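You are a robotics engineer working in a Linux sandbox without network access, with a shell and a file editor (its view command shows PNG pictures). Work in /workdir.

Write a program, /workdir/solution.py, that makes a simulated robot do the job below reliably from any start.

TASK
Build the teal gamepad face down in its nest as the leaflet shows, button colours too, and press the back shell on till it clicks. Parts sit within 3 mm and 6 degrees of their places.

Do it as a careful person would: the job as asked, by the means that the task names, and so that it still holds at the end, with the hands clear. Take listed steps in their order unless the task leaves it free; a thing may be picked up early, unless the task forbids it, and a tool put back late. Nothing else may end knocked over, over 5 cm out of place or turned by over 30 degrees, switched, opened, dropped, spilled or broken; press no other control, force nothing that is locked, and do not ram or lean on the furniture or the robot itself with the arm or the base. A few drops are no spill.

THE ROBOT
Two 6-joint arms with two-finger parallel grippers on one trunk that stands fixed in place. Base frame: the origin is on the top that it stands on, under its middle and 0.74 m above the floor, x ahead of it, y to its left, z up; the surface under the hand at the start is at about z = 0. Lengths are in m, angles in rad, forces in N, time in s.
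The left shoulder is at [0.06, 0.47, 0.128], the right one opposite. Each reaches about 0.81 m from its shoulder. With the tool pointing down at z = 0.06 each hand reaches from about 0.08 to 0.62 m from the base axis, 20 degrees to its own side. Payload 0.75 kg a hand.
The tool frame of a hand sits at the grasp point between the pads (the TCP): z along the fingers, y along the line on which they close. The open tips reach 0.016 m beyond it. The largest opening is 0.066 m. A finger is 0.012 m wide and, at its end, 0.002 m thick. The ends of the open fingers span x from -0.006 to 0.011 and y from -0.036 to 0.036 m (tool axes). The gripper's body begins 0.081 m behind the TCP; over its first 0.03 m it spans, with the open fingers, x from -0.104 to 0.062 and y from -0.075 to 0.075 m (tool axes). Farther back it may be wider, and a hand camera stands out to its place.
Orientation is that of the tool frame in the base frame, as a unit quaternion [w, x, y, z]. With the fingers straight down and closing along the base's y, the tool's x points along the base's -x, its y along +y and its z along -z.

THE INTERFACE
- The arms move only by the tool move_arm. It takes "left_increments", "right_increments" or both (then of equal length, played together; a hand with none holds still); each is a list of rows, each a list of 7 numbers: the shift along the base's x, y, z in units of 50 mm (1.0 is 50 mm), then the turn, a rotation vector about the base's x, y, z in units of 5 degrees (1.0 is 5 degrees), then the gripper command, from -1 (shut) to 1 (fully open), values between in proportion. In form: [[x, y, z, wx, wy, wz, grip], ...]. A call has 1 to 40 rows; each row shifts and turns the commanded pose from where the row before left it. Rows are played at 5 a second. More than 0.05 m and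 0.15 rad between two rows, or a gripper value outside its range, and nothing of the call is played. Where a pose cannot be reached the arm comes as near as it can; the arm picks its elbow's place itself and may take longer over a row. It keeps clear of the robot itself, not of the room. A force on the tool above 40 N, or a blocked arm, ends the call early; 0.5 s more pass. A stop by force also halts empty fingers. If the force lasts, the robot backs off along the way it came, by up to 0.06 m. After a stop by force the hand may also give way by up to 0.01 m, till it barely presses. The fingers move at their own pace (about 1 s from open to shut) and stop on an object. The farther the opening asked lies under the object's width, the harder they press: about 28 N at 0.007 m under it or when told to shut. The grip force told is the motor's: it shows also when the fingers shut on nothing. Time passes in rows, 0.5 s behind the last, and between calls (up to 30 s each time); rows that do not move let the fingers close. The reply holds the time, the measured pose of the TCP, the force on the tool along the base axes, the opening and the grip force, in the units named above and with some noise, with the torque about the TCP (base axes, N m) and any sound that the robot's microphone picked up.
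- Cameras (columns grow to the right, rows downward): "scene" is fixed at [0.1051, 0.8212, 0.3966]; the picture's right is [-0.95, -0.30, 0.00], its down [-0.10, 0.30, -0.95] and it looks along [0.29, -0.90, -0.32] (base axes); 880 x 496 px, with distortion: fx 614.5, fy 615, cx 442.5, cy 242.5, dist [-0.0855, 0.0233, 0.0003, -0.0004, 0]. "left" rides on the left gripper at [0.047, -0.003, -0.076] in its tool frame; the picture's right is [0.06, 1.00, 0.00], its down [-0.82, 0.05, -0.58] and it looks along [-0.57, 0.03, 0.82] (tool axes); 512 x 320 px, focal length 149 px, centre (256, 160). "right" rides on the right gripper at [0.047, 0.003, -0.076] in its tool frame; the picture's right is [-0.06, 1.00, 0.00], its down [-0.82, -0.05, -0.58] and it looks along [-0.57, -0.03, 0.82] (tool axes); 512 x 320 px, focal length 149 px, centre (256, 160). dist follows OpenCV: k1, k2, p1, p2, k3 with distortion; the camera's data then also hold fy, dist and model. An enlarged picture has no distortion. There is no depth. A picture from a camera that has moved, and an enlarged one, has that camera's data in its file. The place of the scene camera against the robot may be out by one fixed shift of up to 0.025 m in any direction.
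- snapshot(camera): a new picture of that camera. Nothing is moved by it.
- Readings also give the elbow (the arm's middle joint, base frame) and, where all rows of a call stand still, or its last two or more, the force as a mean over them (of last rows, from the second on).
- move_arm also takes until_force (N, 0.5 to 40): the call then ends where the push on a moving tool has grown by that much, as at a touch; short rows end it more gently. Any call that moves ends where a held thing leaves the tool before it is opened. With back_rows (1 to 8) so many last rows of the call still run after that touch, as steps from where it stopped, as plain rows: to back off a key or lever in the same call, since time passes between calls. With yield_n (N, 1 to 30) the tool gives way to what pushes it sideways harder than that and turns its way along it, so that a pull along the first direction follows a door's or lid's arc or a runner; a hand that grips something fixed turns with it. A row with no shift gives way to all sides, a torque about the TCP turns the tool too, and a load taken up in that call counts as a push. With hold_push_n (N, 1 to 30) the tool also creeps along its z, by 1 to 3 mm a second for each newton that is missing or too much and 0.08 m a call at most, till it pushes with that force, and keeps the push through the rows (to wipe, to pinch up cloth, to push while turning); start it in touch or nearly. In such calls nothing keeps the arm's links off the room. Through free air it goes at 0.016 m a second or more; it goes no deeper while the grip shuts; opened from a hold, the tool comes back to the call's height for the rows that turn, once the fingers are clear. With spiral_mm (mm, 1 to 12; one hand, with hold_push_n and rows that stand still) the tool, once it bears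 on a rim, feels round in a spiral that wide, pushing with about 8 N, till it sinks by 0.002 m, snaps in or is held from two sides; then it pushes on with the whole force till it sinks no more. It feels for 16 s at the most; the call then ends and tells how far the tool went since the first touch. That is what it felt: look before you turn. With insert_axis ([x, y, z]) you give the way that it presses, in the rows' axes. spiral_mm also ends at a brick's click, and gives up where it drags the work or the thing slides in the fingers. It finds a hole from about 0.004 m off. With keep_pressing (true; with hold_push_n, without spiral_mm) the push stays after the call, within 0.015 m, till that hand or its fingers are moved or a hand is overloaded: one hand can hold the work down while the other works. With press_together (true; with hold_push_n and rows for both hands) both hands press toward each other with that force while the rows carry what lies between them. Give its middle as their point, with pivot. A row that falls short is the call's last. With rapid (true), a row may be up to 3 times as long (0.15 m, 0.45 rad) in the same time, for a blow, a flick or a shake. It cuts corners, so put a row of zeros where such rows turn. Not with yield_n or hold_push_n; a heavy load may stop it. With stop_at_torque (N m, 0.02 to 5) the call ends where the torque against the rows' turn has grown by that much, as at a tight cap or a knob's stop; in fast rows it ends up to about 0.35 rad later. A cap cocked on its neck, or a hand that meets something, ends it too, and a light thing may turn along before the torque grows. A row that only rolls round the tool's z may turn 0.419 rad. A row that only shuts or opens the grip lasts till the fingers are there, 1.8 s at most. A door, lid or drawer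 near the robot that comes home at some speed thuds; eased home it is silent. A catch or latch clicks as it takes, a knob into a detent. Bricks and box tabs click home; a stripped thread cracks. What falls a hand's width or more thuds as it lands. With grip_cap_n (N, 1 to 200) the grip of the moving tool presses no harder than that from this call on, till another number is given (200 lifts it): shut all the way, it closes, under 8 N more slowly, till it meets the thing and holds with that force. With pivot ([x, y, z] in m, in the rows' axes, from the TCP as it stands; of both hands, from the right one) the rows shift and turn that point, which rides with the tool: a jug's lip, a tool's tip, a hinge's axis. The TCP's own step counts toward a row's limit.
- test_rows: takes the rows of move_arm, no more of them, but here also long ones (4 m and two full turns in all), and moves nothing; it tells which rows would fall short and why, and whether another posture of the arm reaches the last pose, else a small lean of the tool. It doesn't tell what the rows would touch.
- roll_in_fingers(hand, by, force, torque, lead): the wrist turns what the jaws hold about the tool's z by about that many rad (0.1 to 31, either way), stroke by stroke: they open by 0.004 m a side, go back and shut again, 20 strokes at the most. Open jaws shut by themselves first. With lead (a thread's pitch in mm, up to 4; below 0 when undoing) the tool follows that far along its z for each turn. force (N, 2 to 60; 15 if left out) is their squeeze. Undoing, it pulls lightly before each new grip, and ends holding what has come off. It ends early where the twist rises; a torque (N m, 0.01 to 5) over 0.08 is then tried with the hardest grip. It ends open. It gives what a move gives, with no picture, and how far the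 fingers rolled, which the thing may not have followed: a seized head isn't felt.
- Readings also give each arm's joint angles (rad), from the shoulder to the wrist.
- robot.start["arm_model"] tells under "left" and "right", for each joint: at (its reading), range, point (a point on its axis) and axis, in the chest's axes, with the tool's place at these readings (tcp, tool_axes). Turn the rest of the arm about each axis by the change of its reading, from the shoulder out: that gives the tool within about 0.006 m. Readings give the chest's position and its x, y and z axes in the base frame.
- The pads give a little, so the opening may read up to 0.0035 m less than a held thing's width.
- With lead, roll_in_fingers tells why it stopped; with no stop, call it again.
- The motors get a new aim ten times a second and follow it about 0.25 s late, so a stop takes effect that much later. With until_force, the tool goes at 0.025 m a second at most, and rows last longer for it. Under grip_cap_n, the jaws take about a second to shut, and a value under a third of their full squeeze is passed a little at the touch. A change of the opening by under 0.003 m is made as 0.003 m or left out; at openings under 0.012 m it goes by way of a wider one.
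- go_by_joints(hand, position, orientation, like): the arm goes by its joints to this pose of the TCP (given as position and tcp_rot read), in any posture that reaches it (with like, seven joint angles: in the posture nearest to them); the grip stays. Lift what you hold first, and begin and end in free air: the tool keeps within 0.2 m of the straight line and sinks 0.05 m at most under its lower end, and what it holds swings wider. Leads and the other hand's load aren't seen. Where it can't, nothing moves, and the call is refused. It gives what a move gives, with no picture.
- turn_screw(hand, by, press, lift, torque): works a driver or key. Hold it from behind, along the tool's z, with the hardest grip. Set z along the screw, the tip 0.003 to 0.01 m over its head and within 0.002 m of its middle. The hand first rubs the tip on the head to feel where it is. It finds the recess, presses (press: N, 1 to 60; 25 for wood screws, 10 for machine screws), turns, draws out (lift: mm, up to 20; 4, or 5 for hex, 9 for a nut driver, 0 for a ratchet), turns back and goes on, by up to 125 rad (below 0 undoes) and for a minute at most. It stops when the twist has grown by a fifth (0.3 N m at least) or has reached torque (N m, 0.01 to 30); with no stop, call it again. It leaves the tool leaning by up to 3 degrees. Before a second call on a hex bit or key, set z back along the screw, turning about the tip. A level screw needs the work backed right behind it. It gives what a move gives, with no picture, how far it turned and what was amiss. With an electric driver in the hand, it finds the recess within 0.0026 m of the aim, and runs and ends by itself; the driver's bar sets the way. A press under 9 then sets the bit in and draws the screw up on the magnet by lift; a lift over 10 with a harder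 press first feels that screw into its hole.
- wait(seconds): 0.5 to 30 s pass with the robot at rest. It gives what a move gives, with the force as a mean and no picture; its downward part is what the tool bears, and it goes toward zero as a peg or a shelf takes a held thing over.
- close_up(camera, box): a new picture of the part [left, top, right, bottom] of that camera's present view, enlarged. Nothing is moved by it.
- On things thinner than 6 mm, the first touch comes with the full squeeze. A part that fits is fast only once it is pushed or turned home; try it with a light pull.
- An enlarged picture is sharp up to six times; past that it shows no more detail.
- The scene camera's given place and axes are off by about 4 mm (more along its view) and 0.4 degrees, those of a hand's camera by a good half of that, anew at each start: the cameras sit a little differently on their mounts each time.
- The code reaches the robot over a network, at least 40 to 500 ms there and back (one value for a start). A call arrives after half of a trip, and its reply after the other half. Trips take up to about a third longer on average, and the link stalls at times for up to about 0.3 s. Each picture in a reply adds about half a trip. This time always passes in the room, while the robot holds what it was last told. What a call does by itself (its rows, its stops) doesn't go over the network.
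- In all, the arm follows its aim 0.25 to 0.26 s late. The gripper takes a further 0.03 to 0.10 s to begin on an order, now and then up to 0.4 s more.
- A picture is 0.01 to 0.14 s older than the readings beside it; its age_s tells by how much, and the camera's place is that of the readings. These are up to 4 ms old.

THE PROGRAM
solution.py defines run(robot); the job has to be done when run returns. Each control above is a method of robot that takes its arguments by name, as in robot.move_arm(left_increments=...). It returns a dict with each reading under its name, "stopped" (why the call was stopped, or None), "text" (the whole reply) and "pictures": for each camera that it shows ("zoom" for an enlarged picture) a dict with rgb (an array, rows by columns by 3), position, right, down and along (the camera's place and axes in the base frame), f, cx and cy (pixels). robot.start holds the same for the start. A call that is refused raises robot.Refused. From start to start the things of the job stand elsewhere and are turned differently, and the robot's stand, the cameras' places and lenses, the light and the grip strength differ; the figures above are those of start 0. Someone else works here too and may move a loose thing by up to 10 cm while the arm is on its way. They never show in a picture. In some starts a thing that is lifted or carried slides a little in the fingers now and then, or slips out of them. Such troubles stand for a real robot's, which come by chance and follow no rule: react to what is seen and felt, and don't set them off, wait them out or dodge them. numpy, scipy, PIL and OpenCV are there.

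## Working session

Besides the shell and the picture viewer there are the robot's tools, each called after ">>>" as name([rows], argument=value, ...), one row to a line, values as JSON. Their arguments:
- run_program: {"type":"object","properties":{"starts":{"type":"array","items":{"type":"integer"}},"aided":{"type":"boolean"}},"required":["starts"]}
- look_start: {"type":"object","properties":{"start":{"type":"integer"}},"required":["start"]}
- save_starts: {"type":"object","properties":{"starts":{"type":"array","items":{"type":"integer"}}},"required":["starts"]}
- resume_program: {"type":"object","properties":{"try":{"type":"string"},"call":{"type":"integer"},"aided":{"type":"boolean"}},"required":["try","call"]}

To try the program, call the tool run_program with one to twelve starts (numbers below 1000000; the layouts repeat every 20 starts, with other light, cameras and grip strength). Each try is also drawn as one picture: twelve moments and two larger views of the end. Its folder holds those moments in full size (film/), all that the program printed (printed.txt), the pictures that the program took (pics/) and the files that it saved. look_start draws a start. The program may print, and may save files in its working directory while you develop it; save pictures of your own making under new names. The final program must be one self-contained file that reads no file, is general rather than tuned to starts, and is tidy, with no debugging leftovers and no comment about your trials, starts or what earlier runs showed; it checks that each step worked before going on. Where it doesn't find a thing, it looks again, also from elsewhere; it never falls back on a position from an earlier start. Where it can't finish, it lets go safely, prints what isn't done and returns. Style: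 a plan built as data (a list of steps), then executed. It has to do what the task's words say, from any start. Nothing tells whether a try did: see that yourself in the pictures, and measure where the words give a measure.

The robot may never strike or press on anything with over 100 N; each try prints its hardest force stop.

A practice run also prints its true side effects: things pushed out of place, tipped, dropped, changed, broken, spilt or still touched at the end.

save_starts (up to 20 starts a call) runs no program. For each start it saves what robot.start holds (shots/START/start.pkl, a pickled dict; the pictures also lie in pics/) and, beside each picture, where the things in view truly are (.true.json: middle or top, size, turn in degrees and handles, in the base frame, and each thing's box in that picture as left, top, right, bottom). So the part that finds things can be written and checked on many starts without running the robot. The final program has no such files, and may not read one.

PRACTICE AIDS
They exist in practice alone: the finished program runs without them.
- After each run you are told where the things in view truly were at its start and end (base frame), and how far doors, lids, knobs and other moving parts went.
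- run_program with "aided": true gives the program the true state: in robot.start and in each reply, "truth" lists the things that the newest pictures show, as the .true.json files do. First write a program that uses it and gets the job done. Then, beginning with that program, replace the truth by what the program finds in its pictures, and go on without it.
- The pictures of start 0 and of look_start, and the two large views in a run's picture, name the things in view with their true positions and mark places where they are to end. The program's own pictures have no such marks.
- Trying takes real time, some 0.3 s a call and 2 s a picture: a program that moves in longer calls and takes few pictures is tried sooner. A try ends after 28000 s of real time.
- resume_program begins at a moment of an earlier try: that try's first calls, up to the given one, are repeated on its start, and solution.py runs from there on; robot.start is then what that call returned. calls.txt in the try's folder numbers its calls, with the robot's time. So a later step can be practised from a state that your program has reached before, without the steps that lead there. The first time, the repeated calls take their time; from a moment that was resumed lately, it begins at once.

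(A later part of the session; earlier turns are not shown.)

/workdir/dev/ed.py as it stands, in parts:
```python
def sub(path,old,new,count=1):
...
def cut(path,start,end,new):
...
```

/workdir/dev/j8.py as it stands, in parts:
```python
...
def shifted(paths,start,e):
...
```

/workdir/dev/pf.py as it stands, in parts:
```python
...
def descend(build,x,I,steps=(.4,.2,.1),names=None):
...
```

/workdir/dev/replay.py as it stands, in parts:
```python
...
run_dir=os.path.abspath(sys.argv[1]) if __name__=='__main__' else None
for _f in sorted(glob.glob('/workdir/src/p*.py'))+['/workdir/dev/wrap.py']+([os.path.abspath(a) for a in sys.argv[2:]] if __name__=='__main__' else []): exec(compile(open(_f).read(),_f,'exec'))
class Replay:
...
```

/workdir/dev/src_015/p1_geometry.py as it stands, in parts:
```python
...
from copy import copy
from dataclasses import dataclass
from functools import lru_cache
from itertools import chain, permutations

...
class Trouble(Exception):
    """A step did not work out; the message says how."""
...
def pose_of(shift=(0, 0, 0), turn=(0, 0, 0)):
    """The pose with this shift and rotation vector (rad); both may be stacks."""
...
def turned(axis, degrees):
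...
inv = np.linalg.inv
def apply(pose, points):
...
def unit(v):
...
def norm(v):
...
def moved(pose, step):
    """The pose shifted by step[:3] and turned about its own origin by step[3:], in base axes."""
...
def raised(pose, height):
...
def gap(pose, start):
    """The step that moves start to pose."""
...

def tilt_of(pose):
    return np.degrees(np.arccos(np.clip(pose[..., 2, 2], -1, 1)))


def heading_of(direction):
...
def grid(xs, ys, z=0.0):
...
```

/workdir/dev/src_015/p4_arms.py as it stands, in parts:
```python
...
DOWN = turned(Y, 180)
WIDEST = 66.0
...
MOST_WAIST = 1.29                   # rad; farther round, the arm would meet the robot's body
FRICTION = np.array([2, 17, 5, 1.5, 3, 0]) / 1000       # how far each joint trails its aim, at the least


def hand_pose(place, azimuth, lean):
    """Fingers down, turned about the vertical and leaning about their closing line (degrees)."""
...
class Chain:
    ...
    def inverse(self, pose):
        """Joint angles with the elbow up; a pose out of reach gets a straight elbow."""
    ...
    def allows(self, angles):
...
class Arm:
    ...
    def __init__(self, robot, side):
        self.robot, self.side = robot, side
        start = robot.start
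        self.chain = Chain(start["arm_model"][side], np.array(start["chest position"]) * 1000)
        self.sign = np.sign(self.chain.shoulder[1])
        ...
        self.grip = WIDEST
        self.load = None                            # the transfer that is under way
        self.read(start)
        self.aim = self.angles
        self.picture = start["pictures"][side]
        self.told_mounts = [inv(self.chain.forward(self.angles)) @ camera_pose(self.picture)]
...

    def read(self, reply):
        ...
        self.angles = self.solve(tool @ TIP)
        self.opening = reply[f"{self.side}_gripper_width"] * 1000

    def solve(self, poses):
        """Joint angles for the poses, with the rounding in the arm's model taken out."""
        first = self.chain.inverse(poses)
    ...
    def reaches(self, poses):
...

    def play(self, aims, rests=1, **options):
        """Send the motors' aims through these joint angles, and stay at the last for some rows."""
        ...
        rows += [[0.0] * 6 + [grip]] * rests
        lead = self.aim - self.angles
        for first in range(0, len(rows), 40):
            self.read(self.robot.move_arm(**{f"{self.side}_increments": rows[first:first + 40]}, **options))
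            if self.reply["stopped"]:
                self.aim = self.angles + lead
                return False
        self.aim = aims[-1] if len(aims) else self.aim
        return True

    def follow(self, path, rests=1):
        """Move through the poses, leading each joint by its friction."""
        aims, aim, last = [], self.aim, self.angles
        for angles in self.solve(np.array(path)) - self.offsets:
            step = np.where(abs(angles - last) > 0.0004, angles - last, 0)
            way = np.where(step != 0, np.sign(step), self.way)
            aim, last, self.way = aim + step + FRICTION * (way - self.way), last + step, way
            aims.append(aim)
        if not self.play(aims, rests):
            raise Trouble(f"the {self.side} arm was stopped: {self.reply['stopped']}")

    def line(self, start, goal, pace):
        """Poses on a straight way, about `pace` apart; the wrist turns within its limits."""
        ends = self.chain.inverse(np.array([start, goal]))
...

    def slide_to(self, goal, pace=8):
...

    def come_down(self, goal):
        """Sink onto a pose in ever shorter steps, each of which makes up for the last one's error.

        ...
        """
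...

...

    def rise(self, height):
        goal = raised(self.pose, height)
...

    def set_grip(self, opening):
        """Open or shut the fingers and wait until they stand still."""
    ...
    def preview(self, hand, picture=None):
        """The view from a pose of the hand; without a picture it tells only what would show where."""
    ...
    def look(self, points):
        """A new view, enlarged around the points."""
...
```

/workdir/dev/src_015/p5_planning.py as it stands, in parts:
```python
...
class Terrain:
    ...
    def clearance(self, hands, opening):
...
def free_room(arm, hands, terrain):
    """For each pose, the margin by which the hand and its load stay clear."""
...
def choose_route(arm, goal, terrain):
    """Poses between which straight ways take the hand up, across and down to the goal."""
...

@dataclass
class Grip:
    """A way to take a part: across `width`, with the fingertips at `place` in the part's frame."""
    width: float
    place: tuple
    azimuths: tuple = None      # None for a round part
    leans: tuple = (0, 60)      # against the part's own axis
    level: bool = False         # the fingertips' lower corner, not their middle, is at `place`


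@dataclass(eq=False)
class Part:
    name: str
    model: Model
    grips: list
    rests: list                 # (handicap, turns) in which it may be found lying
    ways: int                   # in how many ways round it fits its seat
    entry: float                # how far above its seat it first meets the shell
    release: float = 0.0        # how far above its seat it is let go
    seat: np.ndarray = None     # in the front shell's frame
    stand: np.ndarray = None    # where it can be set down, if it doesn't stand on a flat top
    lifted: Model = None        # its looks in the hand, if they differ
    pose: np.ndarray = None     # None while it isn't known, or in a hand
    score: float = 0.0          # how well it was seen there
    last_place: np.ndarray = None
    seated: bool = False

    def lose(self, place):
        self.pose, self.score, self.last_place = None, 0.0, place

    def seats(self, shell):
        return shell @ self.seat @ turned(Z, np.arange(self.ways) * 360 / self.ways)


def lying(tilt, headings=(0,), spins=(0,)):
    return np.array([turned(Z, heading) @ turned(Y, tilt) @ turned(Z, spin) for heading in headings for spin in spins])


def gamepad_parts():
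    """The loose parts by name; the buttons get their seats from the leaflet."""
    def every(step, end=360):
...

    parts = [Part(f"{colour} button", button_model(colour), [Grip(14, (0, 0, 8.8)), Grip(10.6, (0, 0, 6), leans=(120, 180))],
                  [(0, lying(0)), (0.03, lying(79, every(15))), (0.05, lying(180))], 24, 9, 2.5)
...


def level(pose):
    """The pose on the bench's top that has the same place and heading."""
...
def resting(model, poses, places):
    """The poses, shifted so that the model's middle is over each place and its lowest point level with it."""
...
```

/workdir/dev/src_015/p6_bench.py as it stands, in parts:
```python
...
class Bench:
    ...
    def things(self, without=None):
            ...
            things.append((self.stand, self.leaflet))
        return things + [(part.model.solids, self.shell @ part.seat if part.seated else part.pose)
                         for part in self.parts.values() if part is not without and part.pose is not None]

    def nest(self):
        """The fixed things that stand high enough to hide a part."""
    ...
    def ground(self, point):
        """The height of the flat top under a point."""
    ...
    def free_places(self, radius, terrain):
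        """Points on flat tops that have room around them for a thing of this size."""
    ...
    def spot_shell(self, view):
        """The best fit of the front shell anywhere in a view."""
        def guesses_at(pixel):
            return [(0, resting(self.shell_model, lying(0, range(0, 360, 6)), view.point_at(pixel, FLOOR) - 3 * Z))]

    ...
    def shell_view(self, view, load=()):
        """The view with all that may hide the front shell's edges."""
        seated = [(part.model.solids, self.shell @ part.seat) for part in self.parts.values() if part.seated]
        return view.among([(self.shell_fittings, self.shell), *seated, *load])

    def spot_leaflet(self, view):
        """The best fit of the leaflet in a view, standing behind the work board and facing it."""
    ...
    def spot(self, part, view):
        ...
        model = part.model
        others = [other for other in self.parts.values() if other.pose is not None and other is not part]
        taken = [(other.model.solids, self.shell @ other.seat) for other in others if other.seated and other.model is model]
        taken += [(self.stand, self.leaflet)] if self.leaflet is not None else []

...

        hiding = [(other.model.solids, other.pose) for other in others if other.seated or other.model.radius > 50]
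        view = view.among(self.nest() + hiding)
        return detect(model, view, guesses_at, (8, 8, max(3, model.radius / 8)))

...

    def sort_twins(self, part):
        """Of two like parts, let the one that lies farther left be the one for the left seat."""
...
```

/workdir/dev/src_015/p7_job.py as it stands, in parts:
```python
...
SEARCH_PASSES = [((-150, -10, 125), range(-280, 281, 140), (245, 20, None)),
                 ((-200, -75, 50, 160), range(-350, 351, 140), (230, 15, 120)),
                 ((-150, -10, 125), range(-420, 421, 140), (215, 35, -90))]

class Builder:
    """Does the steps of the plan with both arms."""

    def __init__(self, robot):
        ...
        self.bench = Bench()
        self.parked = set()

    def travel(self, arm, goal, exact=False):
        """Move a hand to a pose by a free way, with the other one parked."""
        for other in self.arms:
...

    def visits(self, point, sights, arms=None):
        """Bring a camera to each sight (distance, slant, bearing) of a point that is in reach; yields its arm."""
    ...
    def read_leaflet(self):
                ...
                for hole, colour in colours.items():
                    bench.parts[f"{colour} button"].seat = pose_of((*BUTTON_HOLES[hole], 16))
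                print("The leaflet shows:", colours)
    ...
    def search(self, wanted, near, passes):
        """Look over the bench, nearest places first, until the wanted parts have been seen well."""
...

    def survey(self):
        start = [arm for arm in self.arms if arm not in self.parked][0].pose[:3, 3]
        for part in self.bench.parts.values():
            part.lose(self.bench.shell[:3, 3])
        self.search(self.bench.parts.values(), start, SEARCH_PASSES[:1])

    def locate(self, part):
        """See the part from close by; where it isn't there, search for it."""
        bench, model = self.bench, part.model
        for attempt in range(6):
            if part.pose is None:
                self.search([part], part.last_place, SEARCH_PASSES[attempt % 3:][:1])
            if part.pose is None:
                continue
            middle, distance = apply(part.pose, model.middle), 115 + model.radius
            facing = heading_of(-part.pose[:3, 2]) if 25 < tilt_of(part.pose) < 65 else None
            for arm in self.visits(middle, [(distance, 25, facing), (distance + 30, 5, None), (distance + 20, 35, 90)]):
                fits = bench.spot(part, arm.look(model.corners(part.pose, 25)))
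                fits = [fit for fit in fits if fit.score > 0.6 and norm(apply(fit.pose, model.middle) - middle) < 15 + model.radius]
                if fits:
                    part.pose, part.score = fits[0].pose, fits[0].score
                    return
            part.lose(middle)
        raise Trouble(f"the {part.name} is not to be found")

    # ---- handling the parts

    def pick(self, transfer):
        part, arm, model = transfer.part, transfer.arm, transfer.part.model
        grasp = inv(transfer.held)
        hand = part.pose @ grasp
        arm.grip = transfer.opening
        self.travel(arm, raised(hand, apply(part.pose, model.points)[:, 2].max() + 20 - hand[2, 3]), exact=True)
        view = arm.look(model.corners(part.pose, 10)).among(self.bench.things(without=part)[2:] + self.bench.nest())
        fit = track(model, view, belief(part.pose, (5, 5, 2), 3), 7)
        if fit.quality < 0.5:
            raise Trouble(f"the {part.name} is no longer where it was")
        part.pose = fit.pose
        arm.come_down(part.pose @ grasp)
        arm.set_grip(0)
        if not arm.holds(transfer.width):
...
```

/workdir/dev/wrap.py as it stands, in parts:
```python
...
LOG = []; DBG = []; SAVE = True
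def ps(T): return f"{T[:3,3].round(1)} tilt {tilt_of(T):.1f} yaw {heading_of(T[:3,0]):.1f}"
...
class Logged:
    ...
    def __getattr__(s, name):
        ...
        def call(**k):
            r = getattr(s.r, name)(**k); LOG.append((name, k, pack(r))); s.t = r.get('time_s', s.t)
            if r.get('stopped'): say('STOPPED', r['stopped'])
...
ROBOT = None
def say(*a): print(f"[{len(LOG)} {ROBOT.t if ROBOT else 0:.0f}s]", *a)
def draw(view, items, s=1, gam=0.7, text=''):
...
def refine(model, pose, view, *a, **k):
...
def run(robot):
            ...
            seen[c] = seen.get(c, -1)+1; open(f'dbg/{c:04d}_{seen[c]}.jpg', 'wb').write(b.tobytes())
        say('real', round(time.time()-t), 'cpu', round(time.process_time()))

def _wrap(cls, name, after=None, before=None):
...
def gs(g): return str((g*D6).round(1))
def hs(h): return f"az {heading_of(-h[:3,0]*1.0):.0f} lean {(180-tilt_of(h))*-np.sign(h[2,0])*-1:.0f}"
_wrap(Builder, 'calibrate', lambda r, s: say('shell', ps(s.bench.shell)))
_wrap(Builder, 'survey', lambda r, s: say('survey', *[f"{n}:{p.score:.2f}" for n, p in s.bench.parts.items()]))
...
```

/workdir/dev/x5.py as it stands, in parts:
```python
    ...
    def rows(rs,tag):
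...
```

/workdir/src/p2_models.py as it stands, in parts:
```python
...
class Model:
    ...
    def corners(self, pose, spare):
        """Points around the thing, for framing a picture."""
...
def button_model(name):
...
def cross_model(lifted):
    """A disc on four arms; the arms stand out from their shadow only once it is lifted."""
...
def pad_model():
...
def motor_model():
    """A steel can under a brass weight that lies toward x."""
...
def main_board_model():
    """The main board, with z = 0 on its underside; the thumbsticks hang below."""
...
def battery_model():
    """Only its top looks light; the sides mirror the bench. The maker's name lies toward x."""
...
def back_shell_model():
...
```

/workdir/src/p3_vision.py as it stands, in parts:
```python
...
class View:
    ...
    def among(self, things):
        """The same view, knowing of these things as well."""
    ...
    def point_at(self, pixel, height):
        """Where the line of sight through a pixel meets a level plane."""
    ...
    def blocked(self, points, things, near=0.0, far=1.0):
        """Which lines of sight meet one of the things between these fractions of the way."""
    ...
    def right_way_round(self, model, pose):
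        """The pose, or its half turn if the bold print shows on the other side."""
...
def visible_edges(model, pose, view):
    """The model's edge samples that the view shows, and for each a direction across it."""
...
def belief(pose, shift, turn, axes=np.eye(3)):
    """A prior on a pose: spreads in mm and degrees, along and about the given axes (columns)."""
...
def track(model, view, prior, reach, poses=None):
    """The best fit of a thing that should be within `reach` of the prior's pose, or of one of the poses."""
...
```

```bash
cd /workdir/dev; cat > e7.py <<'E'
from ed import *
g='p1_geometry.py'
sub(g,'''def tilt_of(pose):''','''def spun_like(pose, other):
    """The pose, turned about its own z so that its x points as the other's does."""
    return pose @ turned(Z, heading_of(other[:3, 0] @ pose[:3, :3]))


def tilt_of(pose):''')

a='p4_arms.py'
sub(a,'''FRICTION = np.array([2, 17, 5, 1.5, 3, 0]) / 1000       # how far each joint trails its aim, at the least
''','''FRICTION = np.array([2.4, 19, 6.5, 1.5, 3, 1.5]) / 1000     # rad by which a moving joint trails its aim
DROOP = np.array([0, 20, 8, 0, -2, 0]) / 1000               # rad by which a joint left to itself sags
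TOUCH, FIRM_TOUCH, HARDEST_PRESS = 7.5, 12.0, 33.0          # N, as read
''')
sub(a,'''        self.read(start)
        self.aim = self.angles
''','''        self.clicked = False                        # whether a click has been heard
        self.read(start)
        self.aim = self.angles - DROOP
''')
sub(a,'''        self.opening = reply[f"{self.side}_gripper_width"] * 1000
''','''        self.opening = reply[f"{self.side}_gripper_width"] * 1000
        self.push = reply[f"{self.side}_wrist_force"][2]
        self.clicked |= any(sound in str(reply.get("heard")) for sound in ("snap", "click"))
''')
cut(a,'        lead = self.aim - self.angles\n','    def line(self','''        for first in range(0, len(rows), 40):
            self.read(self.robot.move_arm(**{f"{self.side}_increments": rows[first:first + 40]}))
            if self.reply["stopped"]:
                self.aim, self.way = self.angles - DROOP, np.zeros(6)
                raise Trouble(f"the {self.side} arm was {self.reply['stopped'].split(';')[0]}")
        self.aim = aims[-1] if len(aims) else self.aim

    def follow(self, path):
        """Move through the poses, leading each joint by its friction."""
        aims, aim, last = [], self.aim, self.angles
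        for angles in self.solve(np.array(path)) - self.offsets:
            step = np.where(abs(angles - last) > 0.0004, angles - last, 0)
            way = np.where(step != 0, np.sign(step), self.way)
            slack = FRICTION * (way - self.way)
            if not aims and abs(slack).max() > 0.015:
                aims += [aim + slack / 2, aim + slack]
            aim, last, self.way = aim + step + slack, last + step, way
            aims.append(aim)
        self.play(aims)

''')
sub(a,'def play(self, aims, rests=1, **options):','def play(self, aims, rests=1):')
cut(a,'    def come_down(self','    def rise(self','''    def descend(self, goal, entry=0.0):
        """Sink onto a pose, or until something bears the hand; gives the height that is left.

        Down to `entry` above the pose the steps get ever shorter, and each makes up for the last
        one's error; below, the hand goes straight down and lets itself be guided. The joints keep
        their sense of motion throughout, so their friction does little harm.
        """
        lead, lag = self.aim - self.angles, 0
        for _ in range(30):
            error = gap(self.pose, goal)
            height, aside = error[2], max(norm(error[:2]), np.degrees(norm(error[3:])) / 2)
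            if height < 0.7 or lag > (4.5 if self.push > TOUCH else 14) or self.push > FIRM_TOUCH:
                break
            free = height - entry
            if free > 0.7:
                wanted = entry + (0 if free < 2.6 else min(free - 1.5, (0.75 if aside > 2.5 else 0.45) * free))
                kept = 0.35 * error * [1, 1, 0, 1, 1, 1] * (aside < 1)
                self.slide_to(raised(moved(goal, kept), wanted), 5)
            else:
                wanted = height - np.clip(height + 0.3, 1.5, 3.5)
                self.slide_to(raised(self.pose, wanted - height), 5)
            left = gap(self.pose, goal)[2]
            if height - left > 0.5 * (height - wanted) and self.push < TOUCH:
                lead, lag = self.aim - self.angles, 0
            else:
                lag += left - wanted
        height = gap(self.pose, goal)[2]
        if lag > 2 or self.push > TOUCH:
            self.play([self.angles + lead])
        return height

    def press(self):
        """From a touch, press straight down ever harder until it clicks, and ease off again."""
        start, lead = self.pose, self.aim - self.angles
        for _ in range(25):
            home = self.clicked
            if self.push > HARDEST_PRESS or gap(start, self.pose)[2] > 10:
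                break
            self.slide_to(raised(self.pose, -4 if self.push < 25 else -2.5), 5)
            if home:
                break
        self.play(np.linspace(self.aim, self.angles + lead, 7)[1:])

''')

p='p5_planning.py'
sub(p,'''    leans: tuple = (0, 60)      # against the part's own axis
    level: bool = False         # the fingertips' lower corner, not their middle, is at `place`
''','''    leans: tuple = (-60, 0, 60)     # against the part's own axis: from, at best, to
    level: bool = False         # the fingertips' lower corner, not their middle, is at `place`
    handicap: float = 0.0
''')
sub(p,'''    seated: bool = False

''','''    seated: bool = False
    stopovers: int = 0          # how often it has been set down to be taken anew

''')
cut(p,'    parts = [Part(f"{colour} button"','def level(pose)','''    button_grips = [Grip(14, (0, 0, 8.5), leans=(-60, 10, 60)), Grip(14, (0, 0, 10), None, (-20, 0, 20), True, 4),
                    Grip(10.6, (0, 0, 6), leans=(120, 180, 240))]
    button_rests = [(0, lying(0)), (0.03, lying(79, every(15))), (0.05, lying(180))]
    parts = [Part(f"{colour} button", button_model(colour), button_grips, button_rests, 24, STEM_LENGTH, 5)
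             for colour in BUTTON_COLOURS]
    cross_grips = [Grip(30, (0, 0, 8.5), leans=(-45, -15, -15)), Grip(30, (0, 0, 10), None, (-20, -15, -10), True, 4)]
    parts.append(Part("cross", cross_model(False), cross_grips, [(0, lying(0))], 4, STEM_LENGTH, 3.5,
                      pose_of((*CROSS_HOLE, FLOOR - STEM_LENGTH)), lifted=cross_model(True)))
    pad, motor = pad_model(), motor_model()
    motor_rests = [(0, lying(0, every(15)))] + [(0.03, lying(90, [heading], every(45))) for heading in every(30)]
    for side, centre, cup in zip(("left", "right"), (CLUSTER, CROSS_HOLE), CUPS):
        parts.append(Part(f"{side} pad", pad, [Grip(35, (0, 0, 0.3), None, (-35, 5, 35), True)],
                          [(0, lying(0))], 24, 4.5, 0.5, pose_of((*centre, FLOOR + 4))))
        parts.append(Part(f"{side} motor", motor, [Grip(22, (0, 0, 9.5), leans=(-60, 5, 60))],
                          motor_rests, 1, 6, 0.5, pose_of((*cup, FLOOR))))
    parts.append(Part("main board", main_board_model(),
                      [Grip(34.6, (-4, 0, 2.3), (90, 270), level=True), Grip(54.6, (-4, 0, 2.3), (0, 180), level=True)],
                      [(0, lying(0, every(6))), (0.02, lying(50, every(8)))], 1, 7.5, 0,
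                      pose_of((-6, 0, PCB_SEAT)), pose_of((80, -185, STAND_TOP))))
    parts.append(Part("battery", battery_model(),
                      [Grip(width, (0, 0, 4.6), azimuths, (-45, 0, 45), True) for width, azimuths in ((30, (90, 270)), (50, (0, 180)))],
                      [(0, lying(0, every(6, 180)))], 1, 4, 0, pose_of((-10, 0, PCB_SEAT + PCB_THICK))))
    parts.append(Part("back shell", back_shell_model(), [Grip(58.3, (-5, 0, 1.5), (90, 270), (-40, 0, 40), True)],
                      [(0, lying(0, every(6)))], 1, TAB_TOP - RIM, 1, pose_of(RIM * Z)))
    return {part.name: part for part in parts}


''')
cut(p,'@dataclass\nclass Transfer',None,'''@dataclass
class Hold:
    """A planned grasp of a part by an arm."""
    arm: Arm
    grasp: np.ndarray           # the hand in the part's frame
    width: float
    opening: float              # of the fingers, while they come down around the part
    cost: float = 0.0


@dataclass
class Transfer:
    """One carry of a part, to its seat or to a stopover on the bench."""
    part: Part
    hold: Hold = None
    target: np.ndarray = None   # where the part is let go
    cost: float = np.inf
    final: bool = False
    held: np.ndarray = None     # the part in the hand's frame, as last measured


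def strain(arm, hands):
    """How awkward poses of the hand are for the arm; infinite where it cannot work."""
    angles = arm.chain.inverse(hands) - arm.offsets
    lean = 180 - tilt_of(hands)
    cost = (lean / 32) ** 2 + 5 * np.maximum(0, 0.95 - angles[..., 2]) + 0.25 * abs(angles[..., 5])
    return np.where(arm.chain.allows(angles) & arm.reaches(raised(hands, 30)) & (lean < 52), cost, np.inf)


def tightness(clearance):
    return np.where(clearance < 0, np.inf, 5 / (1 + np.maximum(clearance, 0)) ** 1.3)


def grasps_of(grip, heading, step=1):
    """The hand's poses in the part's frame, and their costs; a round part's go round from the heading."""
    least, best, most = grip.leans
    azimuths = grip.azimuths or heading + np.arange(0, 360, 15 * step)
    azimuth, lean = (a.ravel() for a in np.meshgrid(azimuths, np.arange(least, most + 1, 5 * step)))
    places = grip.place + grip.level * 4.6 * abs(np.sin(np.radians(lean)))[:, None] * Z
    return hand_pose(places, azimuth, lean), grip.handicap + ((lean - best) / 28) ** 2


def holds_on(part, arm, terrain):
    """The ways in which this arm can take the part where it lies."""
    holds = []
    for grip in part.grips:
        grasps, costs = grasps_of(grip, heading_of(part.pose[2, :3]) * (tilt_of(part.pose) > 20))
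        costs = costs + strain(arm, part.pose @ grasps) + 20 * (part.pose @ grasps)[:, 2, 1] ** 2
        grasps, costs = grasps[costs < np.inf], costs[costs < np.inf]
        if len(grasps):
            openings = np.minimum(grip.width + np.array([12, 8, 5]), WIDEST)
            extra = np.array([tightness(terrain.clearance(part.pose @ grasps, opening)) + 0.5 * k
                              for k, opening in enumerate(openings)])
            holds += [Hold(arm, grasp, grip.width, openings[k], cost)
                      for cost, grasp, k in zip(costs + extra.min(0), grasps, extra.argmin(0)) if cost < np.inf]
    return holds


def best_transfer(part, holds, targets_for, terrain):
    """The cheapest pair of a hold and a target; `targets_for` gives a grasp's targets and their costs."""
    best = Transfer(part)
    for hold in sorted(holds, key=lambda hold: hold.cost):
        targets, costs = targets_for(hold.grasp)
        if hold.cost + np.min(costs, initial=np.inf) >= best.cost:
            continue
        hands = targets @ hold.grasp
        costs = hold.cost + costs + strain(hold.arm, hands)
        order = [k for k in np.argsort(costs)[:30] if costs[k] < best.cost]
        if order:
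            costs = costs[order] + tightness(terrain.clearance(hands[order], min(hold.width + 5, WIDEST)))
            if costs.min() < best.cost:
                best = Transfer(part, hold, targets[order[costs.argmin()]], costs.min())
    return best


def seating_cost(grasp):
    """A part is set in less surely by a hand that leans far."""
    return (np.maximum(0, 180 - tilt_of(grasp) - 20) / 8) ** 2


def onward_costs(part, arms, starts, seats, terrain):
    """What it would cost to take the part from each start to its seat."""
    costs = np.full(len(starts), 25.0)
    for arm, grip in product(arms, part.grips):
        grasps, own = grasps_of(grip, 0, 1 if grip.azimuths else 2)
        hands = seats[::max(1, len(seats) // 12), None] @ grasps
        at_seat = strain(arm, hands) + own + seating_cost(grasps)
        usable = at_seat < 10
        at_seat[~usable] = np.inf
        if usable.any():
            at_seat[usable] += tightness(terrain.clearance(hands[usable], min(grip.width + 5, WIDEST)))
            good = np.argsort(at_seat.min(0))[:36]
            costs = np.minimum(costs, (strain(arm, starts[:, None] @ grasps[good]) + at_seat.min(0)[good]).min(1))
    return costs


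def stopovers(part, arms, bench, terrain):
    """For best_transfer: the ways to set a part down where either arm can take it anew."""
    places = bench.free_places(part.model.radius, terrain)
    far = np.max([np.linalg.norm(places - arm.chain.shoulder, axis=1) for arm in arms], axis=0)
    places = places[np.argsort(far + 3 * np.maximum(0, 200 - places[:, 0]))[:14]]
    if part.stand is None:
        upright = resting(part.model, bench.shell @ turned(Z, np.arange(0, 360, 15)), places[:, None]).reshape(-1, 4, 4)
    else:
        upright = bench.shell @ part.stand @ turned(Z, [0, 180])
    costs = onward_costs(part, arms, upright, raised(part.seats(bench.shell), part.release), terrain)

    def targets_for(grasp):
        turns = turned(Z, np.arange(0, 360, 30))
        if grasp[2, 2] < 0.2:
            turns = turns @ DOWN @ inv(grasp)
        else:
            turns = (turns[:, None] @ turned(grasp[:3, 1], [90, -90])).reshape(-1, 4, 4)
        anyhow = resting(part.model, turns, places[:, None]).reshape(-1, 4, 4)
        return np.concatenate([upright, anyhow]), np.r_[costs, np.full(len(anyhow), 26.0)]

    return targets_for


def plan_transfer(part, holds, arms, bench):
    """The part's next carry: straight to its seat, unless a stopover is much cheaper."""
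    terrain, reluctance = bench.terrain(without=part), 2.5 + 4 * part.stopovers
    seats = raised(part.seats(bench.shell), part.release)
    best = best_transfer(part, holds, lambda grasp: (seats, seating_cost(grasp)), terrain)
    best.final = True
    if best.cost > reluctance + 2:
        cheap = [hold for arm in arms for hold in sorted(holds, key=lambda hold: (hold.arm is not arm, hold.cost))[:60]]
        relay = best_transfer(part, cheap, stopovers(part, arms, bench, terrain), terrain)
        best = relay if relay.cost + reluctance < best.cost else best
    if best.hold is None:
        raise Trouble(f"neither hand can take the {part.name} on from where it is")
    return best


def plan_set_down(load, arms, bench):
    """Where to let go of a part as it is held now, from as little height as can be."""
    terrain = bench.terrain()
    hold = replace(load.hold, grasp=inv(load.held))
    targets, costs = stopovers(load.part, arms, bench, terrain)(hold.grasp)
    for drop in (0, 3, 8, 20):
        relay = best_transfer(load.part, [hold], lambda grasp: (raised(targets, drop), costs), terrain)
        if relay.hold is not None:
            return relay.target
    raise Trouble(f"there is no room to set the {load.part.name} down")
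''')
sub(g,'from dataclasses import dataclass','from dataclasses import dataclass, replace')
sub(g,'from itertools import chain, permutations','from itertools import chain, permutations, product')

b='p6_bench.py'
cut(b,'        def guesses_at(pixel):\n            place = view.point_at(pixel, BOARD_TOP + model','        hiding = ','''        def grounds(pixel, height):
            """The heights on which the part might stand, if its coloured middle is that much above them."""
            for top in {self.ground(view.point_at(pixel, height + top)) for top in (BOARD_TOP, PEDESTAL_TOP, FLOOR)}:
                if abs(self.ground(view.point_at(pixel, height + top)) - top) < 7:
                    yield top
            seat = apply(self.shell @ part.seat, model.points[:, 2].min() * Z)
            for top in seat[2] + np.array([0, 0.5, 1]) * part.entry:
                if norm((view.point_at(pixel, height + top) - seat)[:2]) < 8 + model.radius / 2:
                    yield top

        def guesses_at(pixel):
            place = view.point_at(pixel, BOARD_TOP + model.spot[2] - model.points[:, 2].min())
            if place[0] < 50 or abs(apply(inv(self.shell), place)[1]) > 420 or view.blocked(place[None], taken)[0]:
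                return
            for handicap, turns in part.rests:
                poses = resting(model, turns, np.zeros(3))
                spots = poses[:, :3, :3] @ model.spot + poses[:, :3, 3]
                height = spots[:, 2].mean()
                for top in grounds(pixel, height):
                    yield handicap, pose_of((view.point_at(pixel, height + top) - spots) * (X + Y) + top * Z) @ poses

''')
sub(b,'''        hiding = [(other.model.solids, other.pose) for other in others if other.seated or other.model.radius > 50]
        view = view.among(self.nest() + hiding)
''','''        view = self.part_view(view, part)
''')
sub(b,'''    def spot_leaflet(self, view):''','''    def part_view(self, view, part):
        """The view with all that may hide this part."""
        others = [other for other in self.parts.values() if other.pose is not None and other is not part]
        return view.among(self.nest() + [self.body_of(other) for other in others if other.seated or other.model.radius > 50])

    def spot_leaflet(self, view):''')
sub(b,'''        return things + [(part.model.solids, self.shell @ part.seat if part.seated else part.pose)
                         for part in self.parts.values() if part is not without and part.pose is not None]
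''','''        return things + [self.body_of(part) for part in self.parts.values() if part is not without and part.pose is not None]

    def body_of(self, part):
        return part.model.solids, self.shell @ part.seat if part.seated else part.pose
''')
sub(b,'''        seated = [(part.model.solids, self.shell @ part.seat) for part in self.parts.values() if part.seated]
''','''        seated = [self.body_of(part) for part in self.parts.values() if part.seated]
''')
sub(b,'''        others = [other for other in self.parts.values() if other.pose is not None and other is not part]
        taken = [(other.model.solids, self.shell @ other.seat) for other in others if other.seated and other.model is model]
''','''        taken = [self.body_of(other) for other in self.parts.values() if other.seated and other.model is model]
''')
cut(b,'    def sort_twins',None,'''    def sort_twins(self):
        """Of two like parts, let the one that lies farther left be the one for the left seat."""
        for part, twin in permutations(self.parts.values(), 2):
            if twin.model is part.model and part.pose is not None and twin.pose is not None:
                if (twin.pose[1, 3] - part.pose[1, 3]) * (part.seat[1, 3] - twin.seat[1, 3]) > 0:
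                    (part.pose, part.score), (twin.pose, twin.score) = (twin.pose, twin.score), (part.pose, part.score)
''')

j='p7_job.py'
sub(j,'pose_of((*BUTTON_HOLES[hole], 16))','pose_of((*BUTTON_HOLES[hole], FLOOR - STEM_LENGTH))')
sub(j,'''        self.parked = set()
''','''        self.parked = set()
        self.setbacks = 0           # in the present step; they make the planner try other grasps
        self.chance = np.random.default_rng(0)
''')
cut(j,'    def travel(self','    def visits','''    def route(self, arm, goal, exact=False):
        """Move a hand to a pose by a free way; an exact one ends with a leg of its own."""
        stops = choose_route(arm, goal, self.bench.terrain(layer=45))
        legs = [arm.line(start, end, 30) for start, end in zip(stops, stops[1:])]
        if exact and len(legs) > 1:
            arm.follow(np.concatenate(legs[:-1]))
            arm.slide_to(goal, 12)
        elif legs:
            arm.follow(np.concatenate(legs))

    def park(self, arm):
        if arm not in self.parked:
            self.route(arm, hand_pose((260, 370 * arm.sign, 190), -20 * arm.sign, 0))
            self.parked.add(arm)

    def travel(self, arm, goal, exact=False):
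        """Move a hand to a pose, with the other one out of its way."""
        for other in self.arms:
            if other is not arm:
                self.park(other)
        self.parked.discard(arm)
        self.route(arm, goal, exact)

''')
cut(j,'    def survey(self)',None,'''    def survey(self):
        start = [arm for arm in self.arms if arm not in self.parked][0].pose[:3, 3]
        for part in self.bench.parts.values():
            part.lose(self.bench.shell[:3, 3])
        self.search(self.bench.parts.values(), start, SEARCH_PASSES[:1])
        self.bench.sort_twins()

    def confirm(self, part):
        """Look at the part from close by; tells whether it is about where it was thought to be."""
        model = part.model
        middle, distance = apply(part.pose, model.middle), 115 + model.radius
        facing = heading_of(-part.pose[:3, 2]) if 25 < tilt_of(part.pose) < 65 else None
        for arm in self.visits(middle, [(distance, 25, facing), (distance + 30, 5, None), (distance + 20, 35, 90)]):
            view = arm.look(model.corners(part.pose, 25))
            for fit in self.bench.spot(part, view):
                if fit.score > 0.6 and norm(apply(fit.pose, model.middle) - middle) < 15 + model.radius:
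                    part.pose = spun_like(fit.pose, part.pose) if part.lifted else view.right_way_round(model, fit.pose)
                    part.score = fit.score
                    return True
        part.lose(middle)
        return False

    def locate(self, part):
        """See the part from close by; where it isn't there, search for it."""
        for search_pass in SEARCH_PASSES:
            if part.pose is not None and self.confirm(part):
                return
            self.search([part], part.last_place, [search_pass])
        if part.pose is None or not self.confirm(part):
            raise Trouble(f"the {part.name} is not to be found")

    def see_shell(self, arm, covers=()):
        """The front shell's pose as this arm finds it from where it is, or None."""
        bench = self.bench
        view = bench.shell_view(arm.look(bench.shell_model.corners(bench.shell, 6)), covers)
        fit = track(bench.shell_model, view, belief(bench.shell, (3, 3, 1.5), (0.4, 0.4, 1.5)), 8)
        if fit.quality > 0.5 and fit.count > 40:
            bench.shell = level(fit.pose)
            return fit.pose
        return None

    def find_shell(self):
        """Look for the front shell afresh, in case that its board has been shifted."""
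        bench = self.bench
        for arm in self.visits(apply(bench.shell, (-22, 0, RIM)), [(210, 20, None), (290, 20, None)]):
            if self.see_shell(arm) is not None:
                return
            fit = bench.spot_shell(arm.look(bench.shell_model.corners(bench.shell, 110)))
            if fit.quality > 0.55:
                bench.shell = level(fit.pose)

    # ---- handling the parts

    def pick(self, part):
        """Take the part up; gives the transfer that is then under way."""
        bench, model = self.bench, part.model
        terrain = bench.terrain(without=part)
        holds = [replace(hold, cost=hold.cost + self.chance.uniform(0, 1.5 * self.setbacks))
                 for arm in self.arms for hold in holds_on(part, arm, terrain)]
        load = plan_transfer(part, holds, self.arms, bench)
        hold, arm = load.hold, load.hold.arm
        hand = part.pose @ hold.grasp
        arm.grip = hold.opening
        self.travel(arm, raised(hand, apply(part.pose, model.points)[:, 2].max() + 20 - hand[2, 3]), exact=True)
        view = bench.part_view(arm.look(model.corners(part.pose, 10)), part)
        fit = track(model, view, belief(part.pose, (5, 5, 2), 3), 7)
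        if fit.quality < 0.5:
            raise Trouble(f"the {part.name} is no longer where it was")
        part.pose = fit.pose
        if arm.descend(part.pose @ hold.grasp) > 2.5:
            arm.rise(25)
            raise Trouble(f"something is in the way of the fingers at the {part.name}")
        arm.set_grip(0)
        if not arm.holds(hold.width):
            arm.set_grip(hold.opening)
            arm.rise(30)
            raise Trouble(f"the fingers missed the {part.name}")
        planned = inv(hold.grasp)
        load.held = moved(planned, gap(inv(arm.pose) @ part.pose, planned) * [1, 0, 1, 0, 1, 0])
        arm.load = load
        part.lose(hand[:3, 3])
        arm.rise(15 + part.entry)
        if part.lifted:
            self.measure_turn(arm)
        return arm.load

    def measure_load(self, arm):
        """Find how the part sits in the fingers now; gives the view, or None if it can't be made out."""
        load, model = arm.load, arm.load.part.model
        view = arm.look(model.corners(arm.pose @ load.held, 9))
        hand = arm.pose
        expected = hand @ load.held
        fit = track(model, view, belief(expected, (1.5, 0.6, 1), (1, 1.5, 3), hand[:3, :3]), 3)
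        if fit.quality < 0.8:
            swung = hand @ turned(Y, np.arange(-30, 31, 10)) @ load.held
            slid = track(model, view, belief(expected, (5, 0.6, 5), (2, 15, 4), hand[:3, :3]), 7, swung)
            fit = slid if slid.quality > fit.quality + 0.12 else fit
        if fit.quality < 0.45:
            return None
        load.held = inv(hand) @ (fit.pose if load.part.ways == 1 else spun_like(fit.pose, expected))
        return view

    def measure_turn(self, arm):
        """Find how a part is turned that shows this only when lifted, and plan its carry anew."""
        load, part = arm.load, arm.load.part
        view = self.measure_load(arm)
        if view is None:
            raise Trouble(f"the {part.name} can't be made out in the fingers")
        pose = arm.pose @ load.held
        fits = [refine(part.lifted, start, view, FINE[2:], belief(start, 0.5, (1, 1, 4)))
                for start in pose @ turned(Z, np.arange(-45, 45, 5))]
        turn = inv(pose) @ spun_like(pose, max(fits, key=lambda fit: fit.quality).pose)
        load.held = load.held @ turn
        hold = replace(load.hold, grasp=inv(turn) @ load.hold.grasp)
        arm.load = replace(plan_transfer(part, [hold], self.arms, self.bench), held=load.held)

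    def measure_shell(self, arm, hover):
        """The front shell's pose as this arm finds it, from as near to a pose as the load allows."""
        bench, load = self.bench, arm.load
        shifts = grid((0, -40, 40, -80, 80), (0, -40, 40, -80, 80), 12)
        shifts[0] = 0
        hands = pose_of(shifts) @ hover
        usable = arm.reaches(hands) & (free_room(arm, hands, bench.terrain()) >= 8) | ~shifts.any(1)

        def merit(hand):
            view = bench.shell_view(arm.preview(hand), [(load.part.model.solids, hand @ load.held)])
            return min(150, len(visible_edges(bench.shell_model, bench.shell, view)[0])) - 0.6 * norm(gap(hand, hover))

        for hand in sorted(hands[usable], key=merit, reverse=True)[:3]:
            if norm(gap(hand, arm.pose) * [1, 1, 1, 99, 99, 99]) > 10:
                self.travel(arm, hand, exact=True)
            shell = self.see_shell(arm, [(load.part.model.solids, arm.pose @ load.held)])
            if shell is not None:
                return shell
        raise Trouble("the front shell is not where it was")

    def insert(self, load):
        """Set the held part into its seat and let go; where it catches, try again a little to each side."""
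        part, arm = load.part, load.hold.arm
        seat, hover = inv(self.bench.shell) @ raised(load.target, -part.release), part.entry + 18
        depth = part.release - 1.5
        for attempt, (ahead, aside) in enumerate(INSERTION_SHIFTS):
            shell = self.measure_shell(arm, raised(self.bench.shell @ seat @ inv(load.held), hover))
            above = raised(shell @ seat @ inv(load.held), hover)
            if norm(gap(above, arm.pose)[:3]) > 12:
                self.travel(arm, above, exact=True)
            seen = self.measure_load(arm)
            slip = gap(inv(load.held), load.hold.grasp)
            if seen is None or np.degrees(norm(slip[3:5])) > 15:
                raise Trouble(f"the {part.name} has shifted in the fingers")
            goal = shell @ seat @ inv(load.held)
            across = unit(goal[:3, 1] * (X + Y))
            goal = pose_of(ahead * np.cross(across, Z) + aside * across) @ goal
            height = depth + arm.descend(raised(goal, depth), part.entry + 1 - depth)
            if height < min(max(part.release + 1.3, part.entry / 2) + 0.3 * attempt, part.entry - 1):
                self.let_go(arm)
                return
            arm.rise(hover - height)
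        raise Trouble(f"the {part.name} does not go into its place")

    def let_go(self, arm):
        load, arm.load = arm.load, None
        load.part.pose = arm.pose @ load.held
        arm.set_grip(min(load.hold.width + 5, WIDEST))
        arm.rise(max(10, apply(load.part.pose, load.part.model.points)[:, 2].max() + 18 - arm.pose[2, 3]))

    def set_down(self, load):
        arm = load.hold.arm
        self.travel(arm, raised(load.target @ inv(load.held), 25), exact=True)
        self.measure_load(arm)
        if arm.descend(raised(load.target @ inv(load.held), -1), 4) > 12:
            arm.rise(20)
            raise Trouble(f"something is in the way under the {load.part.name}")
        self.let_go(arm)

    def check(self, part, arm):
        """Make sure that the part sits in its seat: more slanting views must show that than deny it."""
        bench, model, votes = self.bench, part.model, 0
        middle = pose_of(model.middle)
        sights = [(150 + model.radius, 35, bearing) for bearing in (None, 60 * arm.sign, -60 * arm.sign, -130 * arm.sign)]
        for _ in self.visits(apply(bench.shell @ part.seat, model.middle), sights, [arm]):
            shell = self.see_shell(arm, [(model.solids, bench.shell @ part.seat)])
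            seat = (bench.shell if shell is None else shell) @ part.seat
            view = bench.part_view(arm.look(model.corners(seat, 8)), part)
            fit = track(model, view, belief(seat, 1.5, 4), 5)
            error = gap(fit.pose @ middle, seat @ middle)
            sight = unit((seat @ middle)[:3, 3] - view.camera[:3, 3])
            across, along = norm(np.cross(error[:3], sight)), abs(error[:3] @ sight)
            askew = np.degrees(max(norm(error[3:5]), abs(error[5]) * (part.ways == 1)))
            if fit.quality > 0.5:
                votes += 1 if across < (3 if shell is None else 1.7) and along < 4 and askew < 4.5 else -1
            if votes > 0:
                part.seated = True
                return
        raise Trouble(f"the {part.name} does not sit right")

    def clear_hands(self):
        """Set down what is still held, and give up the place of what has slipped out."""
        for arm in self.arms:
            load = arm.load
            if load:
                arm.set_grip(0)
                if arm.holds(load.hold.width):
                    load.target = plan_set_down(load, self.arms, self.bench)
                    self.set_down(load)
                else:
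                    load.part.lose(arm.pose[:3, 3])
                    arm.load = None

    def recover(self):
        self.clear_hands()
        if self.bench.leaflet is not None:
            self.find_shell()

    # ---- the steps of the assembly

    def install(self, name):
        part = self.bench.parts[name]
        while part.stopovers < 8:
            self.locate(part)
            load = self.pick(part)
            if load.final:
                self.insert(load)
                return self.check(part, load.hold.arm)
            self.set_down(load)
            part.stopovers += 1
        raise Trouble(f"the {name} can't be brought within reach of its place")

    def press_home(self, name):
        """Press the part down with shut fingers until it clicks; if it won't, have it set on anew."""
        part = self.bench.parts[name]
        if not part.seated:
            self.install(name)
        for spot in LABEL + grid([0], (0, 15, -15)):
            place = apply(self.bench.shell @ part.seat, spot)
            hands = hand_pose(place, *(a.ravel() for a in np.meshgrid(np.arange(-180, 180, 15), (0, -5, -10, -15))))
            arm = min(self.arms, key=lambda arm: strain(arm, hands).min())
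            hand = hands[strain(arm, hands).argmin()]
            arm.grip, arm.clicked = 0, False
            self.travel(arm, raised(hand, 25), exact=True)
            arm.set_grip(0)
            height = arm.descend(raised(hand, -4), 8) - 4
            if height < part.entry - 3:
                arm.press()
            arm.rise(30)
            if arm.clicked:
                print(f"The {name} has clicked home.")
                return
        part.seated = False
        raise Trouble(f"the {name} does not click home")

    def stand_clear(self):
        self.clear_hands()
        for arm in sorted(self.arms, key=lambda arm: arm.pose[2, 3]):
            self.park(arm)

    def attempt(self, action, *arguments):
        """Do a step, recovering and starting over after trouble; tells whether it got done."""
        for self.setbacks in range(TRIES):
            try:
                if self.setbacks:
                    self.recover()
                getattr(self, action)(*arguments)
                return True
            except (Trouble, self.robot.Refused) as trouble:
                print(f"Trouble: {trouble}.")
        return False


PLAN = [
    ("calibrate",),
    ("find_leaflet",),
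    ("read_leaflet",),
    ("survey",),
    ("install", "red button"),
    ("install", "yellow button"),
    ("install", "blue button"),
    ("install", "green button"),
    ("install", "cross"),
    ("install", "left pad"),
    ("install", "right pad"),
    ("install", "left motor"),
    ("install", "right motor"),
    ("install", "main board"),
    ("install", "battery"),
    ("install", "back shell"),
    ("press_home", "back shell"),
]


def run(robot):
    builder = Builder(robot)
    for done, step in enumerate(PLAN):
        if not builder.attempt(*step):
            print("Not done:", "; ".join(" ".join(step).replace("_", " ") for step in PLAN[done:]))
            break
    if not builder.attempt("stand_clear"):
        print("Not done: the hands are not clear of the work.")
''')
sub(j,'''

class Builder:''','''INSERTION_SHIFTS = [(0, 0), (0, 0), (1.2, 0), (-1.2, 0), (0, 1.2), (0, -1.2)]
TRIES = 8


class Builder:''')
E
python3 e7.py
python3 - <<'E'
s=open('/workdir/dev/wrap.py').read()
i=s.index("_wrap(Builder, 'calibrate'")
s=s[:i]+'''def who(): return next((fr.function for fr in inspect.stack(0)[2:9] if fr.function in ('pick', 'measure_load', 'see_shell', 'check', 'confirm', 'insert', 'set_down', 'press_home')), '')
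import inspect
KEEP = []
_wrap(Builder, '__init__', lambda r, s, robot: globals().__setitem__('BUILDER', s))
_wrap(Builder, 'calibrate', lambda r, s: say('shell', ps(s.bench.shell)))
_wrap(Builder, 'survey', lambda r, s: say('survey', *[f"{n}:{p.score:.2f}" for n, p in s.bench.parts.items()]))
_wrap(Builder, 'install', before=lambda s, n: say('=====', n))
_wrap(Builder, 'press_home', before=lambda s, n: say('===== press'))
_wrap(Builder, 'confirm', lambda r, s, p: say('located', ps(p.pose), f"s{p.score:.2f}") if r else say('not confirmed', p.last_place.round()))
_wrap(None, 'plan_transfer', lambda t, p, *a: say('plan', t.hold.arm.side, 'final' if t.final else f'RELAY {t.target[:3,3].round()}', f"c{t.cost:.1f} w{t.hold.width} o{t.hold.opening}", 'pick', hs(p.pose@t.hold.grasp) if p.pose is not None else '-', 'put', hs(t.target@t.hold.grasp), f"q3 {t.hold.arm.chain.inverse(t.target@t.hold.grasp)[2]:.2f}"))
_wrap(Arm, 'set_grip', lambda r, s, o: o == 0 and say(f'  grip {s.opening:.1f}'))
_wrap(Builder, 'measure_turn', lambda r, s, a: say('  turn', ps(a.pose@a.load.held)))
STEPS = []
_wrap(Arm, 'slide_to', lambda r, s, g, *a: STEPS.append((gap(s.pose, g)[2], s.push, s.pose)))
def _desc(r, s, g, entry=0):
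    say(f'  down {who()} left {r:.1f}', gs(gap(s.pose, g)), ' '.join(f"{gap(p, g)[2]:.1f}/{norm(gap(p, g)[:2]):.1f}/{f:.0f}" for _, f, p in STEPS))
_wrap(Arm, 'descend', _desc, before=lambda *a: STEPS.clear())
_wrap(Arm, 'press', lambda r, s: say('  press', s.clicked, ' '.join(f"{p[2,3]:.1f}/{f:.0f}" for _, f, p in STEPS)), before=lambda *a: STEPS.clear())
def _keep(f, m, v, prior, *a):
    if not hasattr(v, 'arm'): return
    w = who(); arm = [a for a in BUILDER.arms if a.side == v.arm][0]; g = gap(f.pose, prior[0]); extra = ''
    if w == 'measure_load': g = np.r_[g[:3] @ arm.pose[:3, :3], g[3:] @ arm.pose[:3, :3]]
    if w == 'check':
        e = gap(f.pose@pose_of(m.middle), prior[0]@pose_of(m.middle))[:3]; sg = unit(apply(prior[0], m.middle)-v.camera[:3, 3]); extra = f"across {norm(np.cross(e, sg)):.1f} along {e@sg:.1f}"
    say(f'  {w} q{f.quality:.2f} n{f.count}', gs(g), extra)
    names = [n for n, p in BUILDER.bench.parts.items() if m is p.model]
    KEEP.append(dict(call=v.call, who=w, name=names[0] if names else 'shell', arm=v.arm, camera=v.camera, hand=arm.pose, opening=arm.opening,
                     balance=arm.balance, prior=prior[0], pose=f.pose, q=f.quality, shell=BUILDER.bench.shell))
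_wrap(None, 'track', _keep)
'''
s=s.replace('''def say(*a): print(f"[{len(LOG)} {ROBOT.t if ROBOT else 0:.0f}s]", *a)''','''_print = print; LINES = []
def say(*a): LINES.append(' '.join(map(str, (f"[{len(LOG)} {ROBOT.t if ROBOT else 0:.0f}s]", *a))))
def print(*a, **k):
    if ROBOT: say('>>>', *a); _print(f"[{len(LOG)}]", *a, **k)
    else: _print(*a, **k)''')
s=s.replace("        say('real', round(time.time()-t), 'cpu', round(time.process_time()))","        print('sim', round(ROBOT.t), 'real', round(time.time()-t), 'cpu', round(time.process_time())); open('dev.txt', 'w').write('\\n'.join(LINES)+'\\n')")
s=s.replace("            r = getattr(s.r, name)(**k);","            if s.t > 2300: raise TimeoutError('dev time limit')\n            r = getattr(s.r, name)(**k);")
s=s.replace("def hs(h): return f\"az {heading_of(-h[:3,0]*1.0):.0f} lean {(180-tilt_of(h))*-np.sign(h[2,0])*-1:.0f}\"","def hs(h): return f\"az {heading_of(np.cross(h[:3,1], Z)):.0f} lean {(180-tilt_of(h))*np.sign(h[2,0]):.0f}\"")
open('/workdir/dev/wrap.py','w').write(s)
E
cd ..; dev/build.sh; python3 -m pyflakes solution.py 2>/dev/null | head; cat dev/t3.py | head -40
```

```text
import sys,json; sys.path.insert(0,'/workdir/dev')
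from lv import *
V,shell=load_views('/workdir/runs/010_start6')
B=Bench(); B.shell=shell
for k in (7,14):
    f=B.spot_shell(V[k]); print(f.quality,f.score,ps(f.pose))
ims=[]
for s in range(20):
    class R: start=pickle.load(open(f'/workdir/shots/{s}/start.pkl','rb'))
    tr=[t for t in json.load(open(f'/workdir/shots/{s}/pics/000_scene.true.json'))['things'] if 'work board' in t['name']][0]
    out=[]
    for side in ('left','right'):
        a=Arm(R,side); v=a.preview(a.pose); f=B.spot_shell(v)
        out.append('q%.2f s%.2f %s'%(f.quality,f.score,(f.pose[:2,3]-np.array(tr['centre'][:2])*1000).round(0)))
        if f.quality<.55: ims+= [draw(v,[(B.shell_model,f.pose)],text=f'{s}'), cv2.cvtColor(((v.likeness(B.shell_model)+1)*127).astype(np.uint8),cv2.COLOR_GRAY2BGR)]
    print(s,*out,sep='  |  ')
if ims: mont(ims[:16],'/workdir/v/a.png',4,0.7)
```

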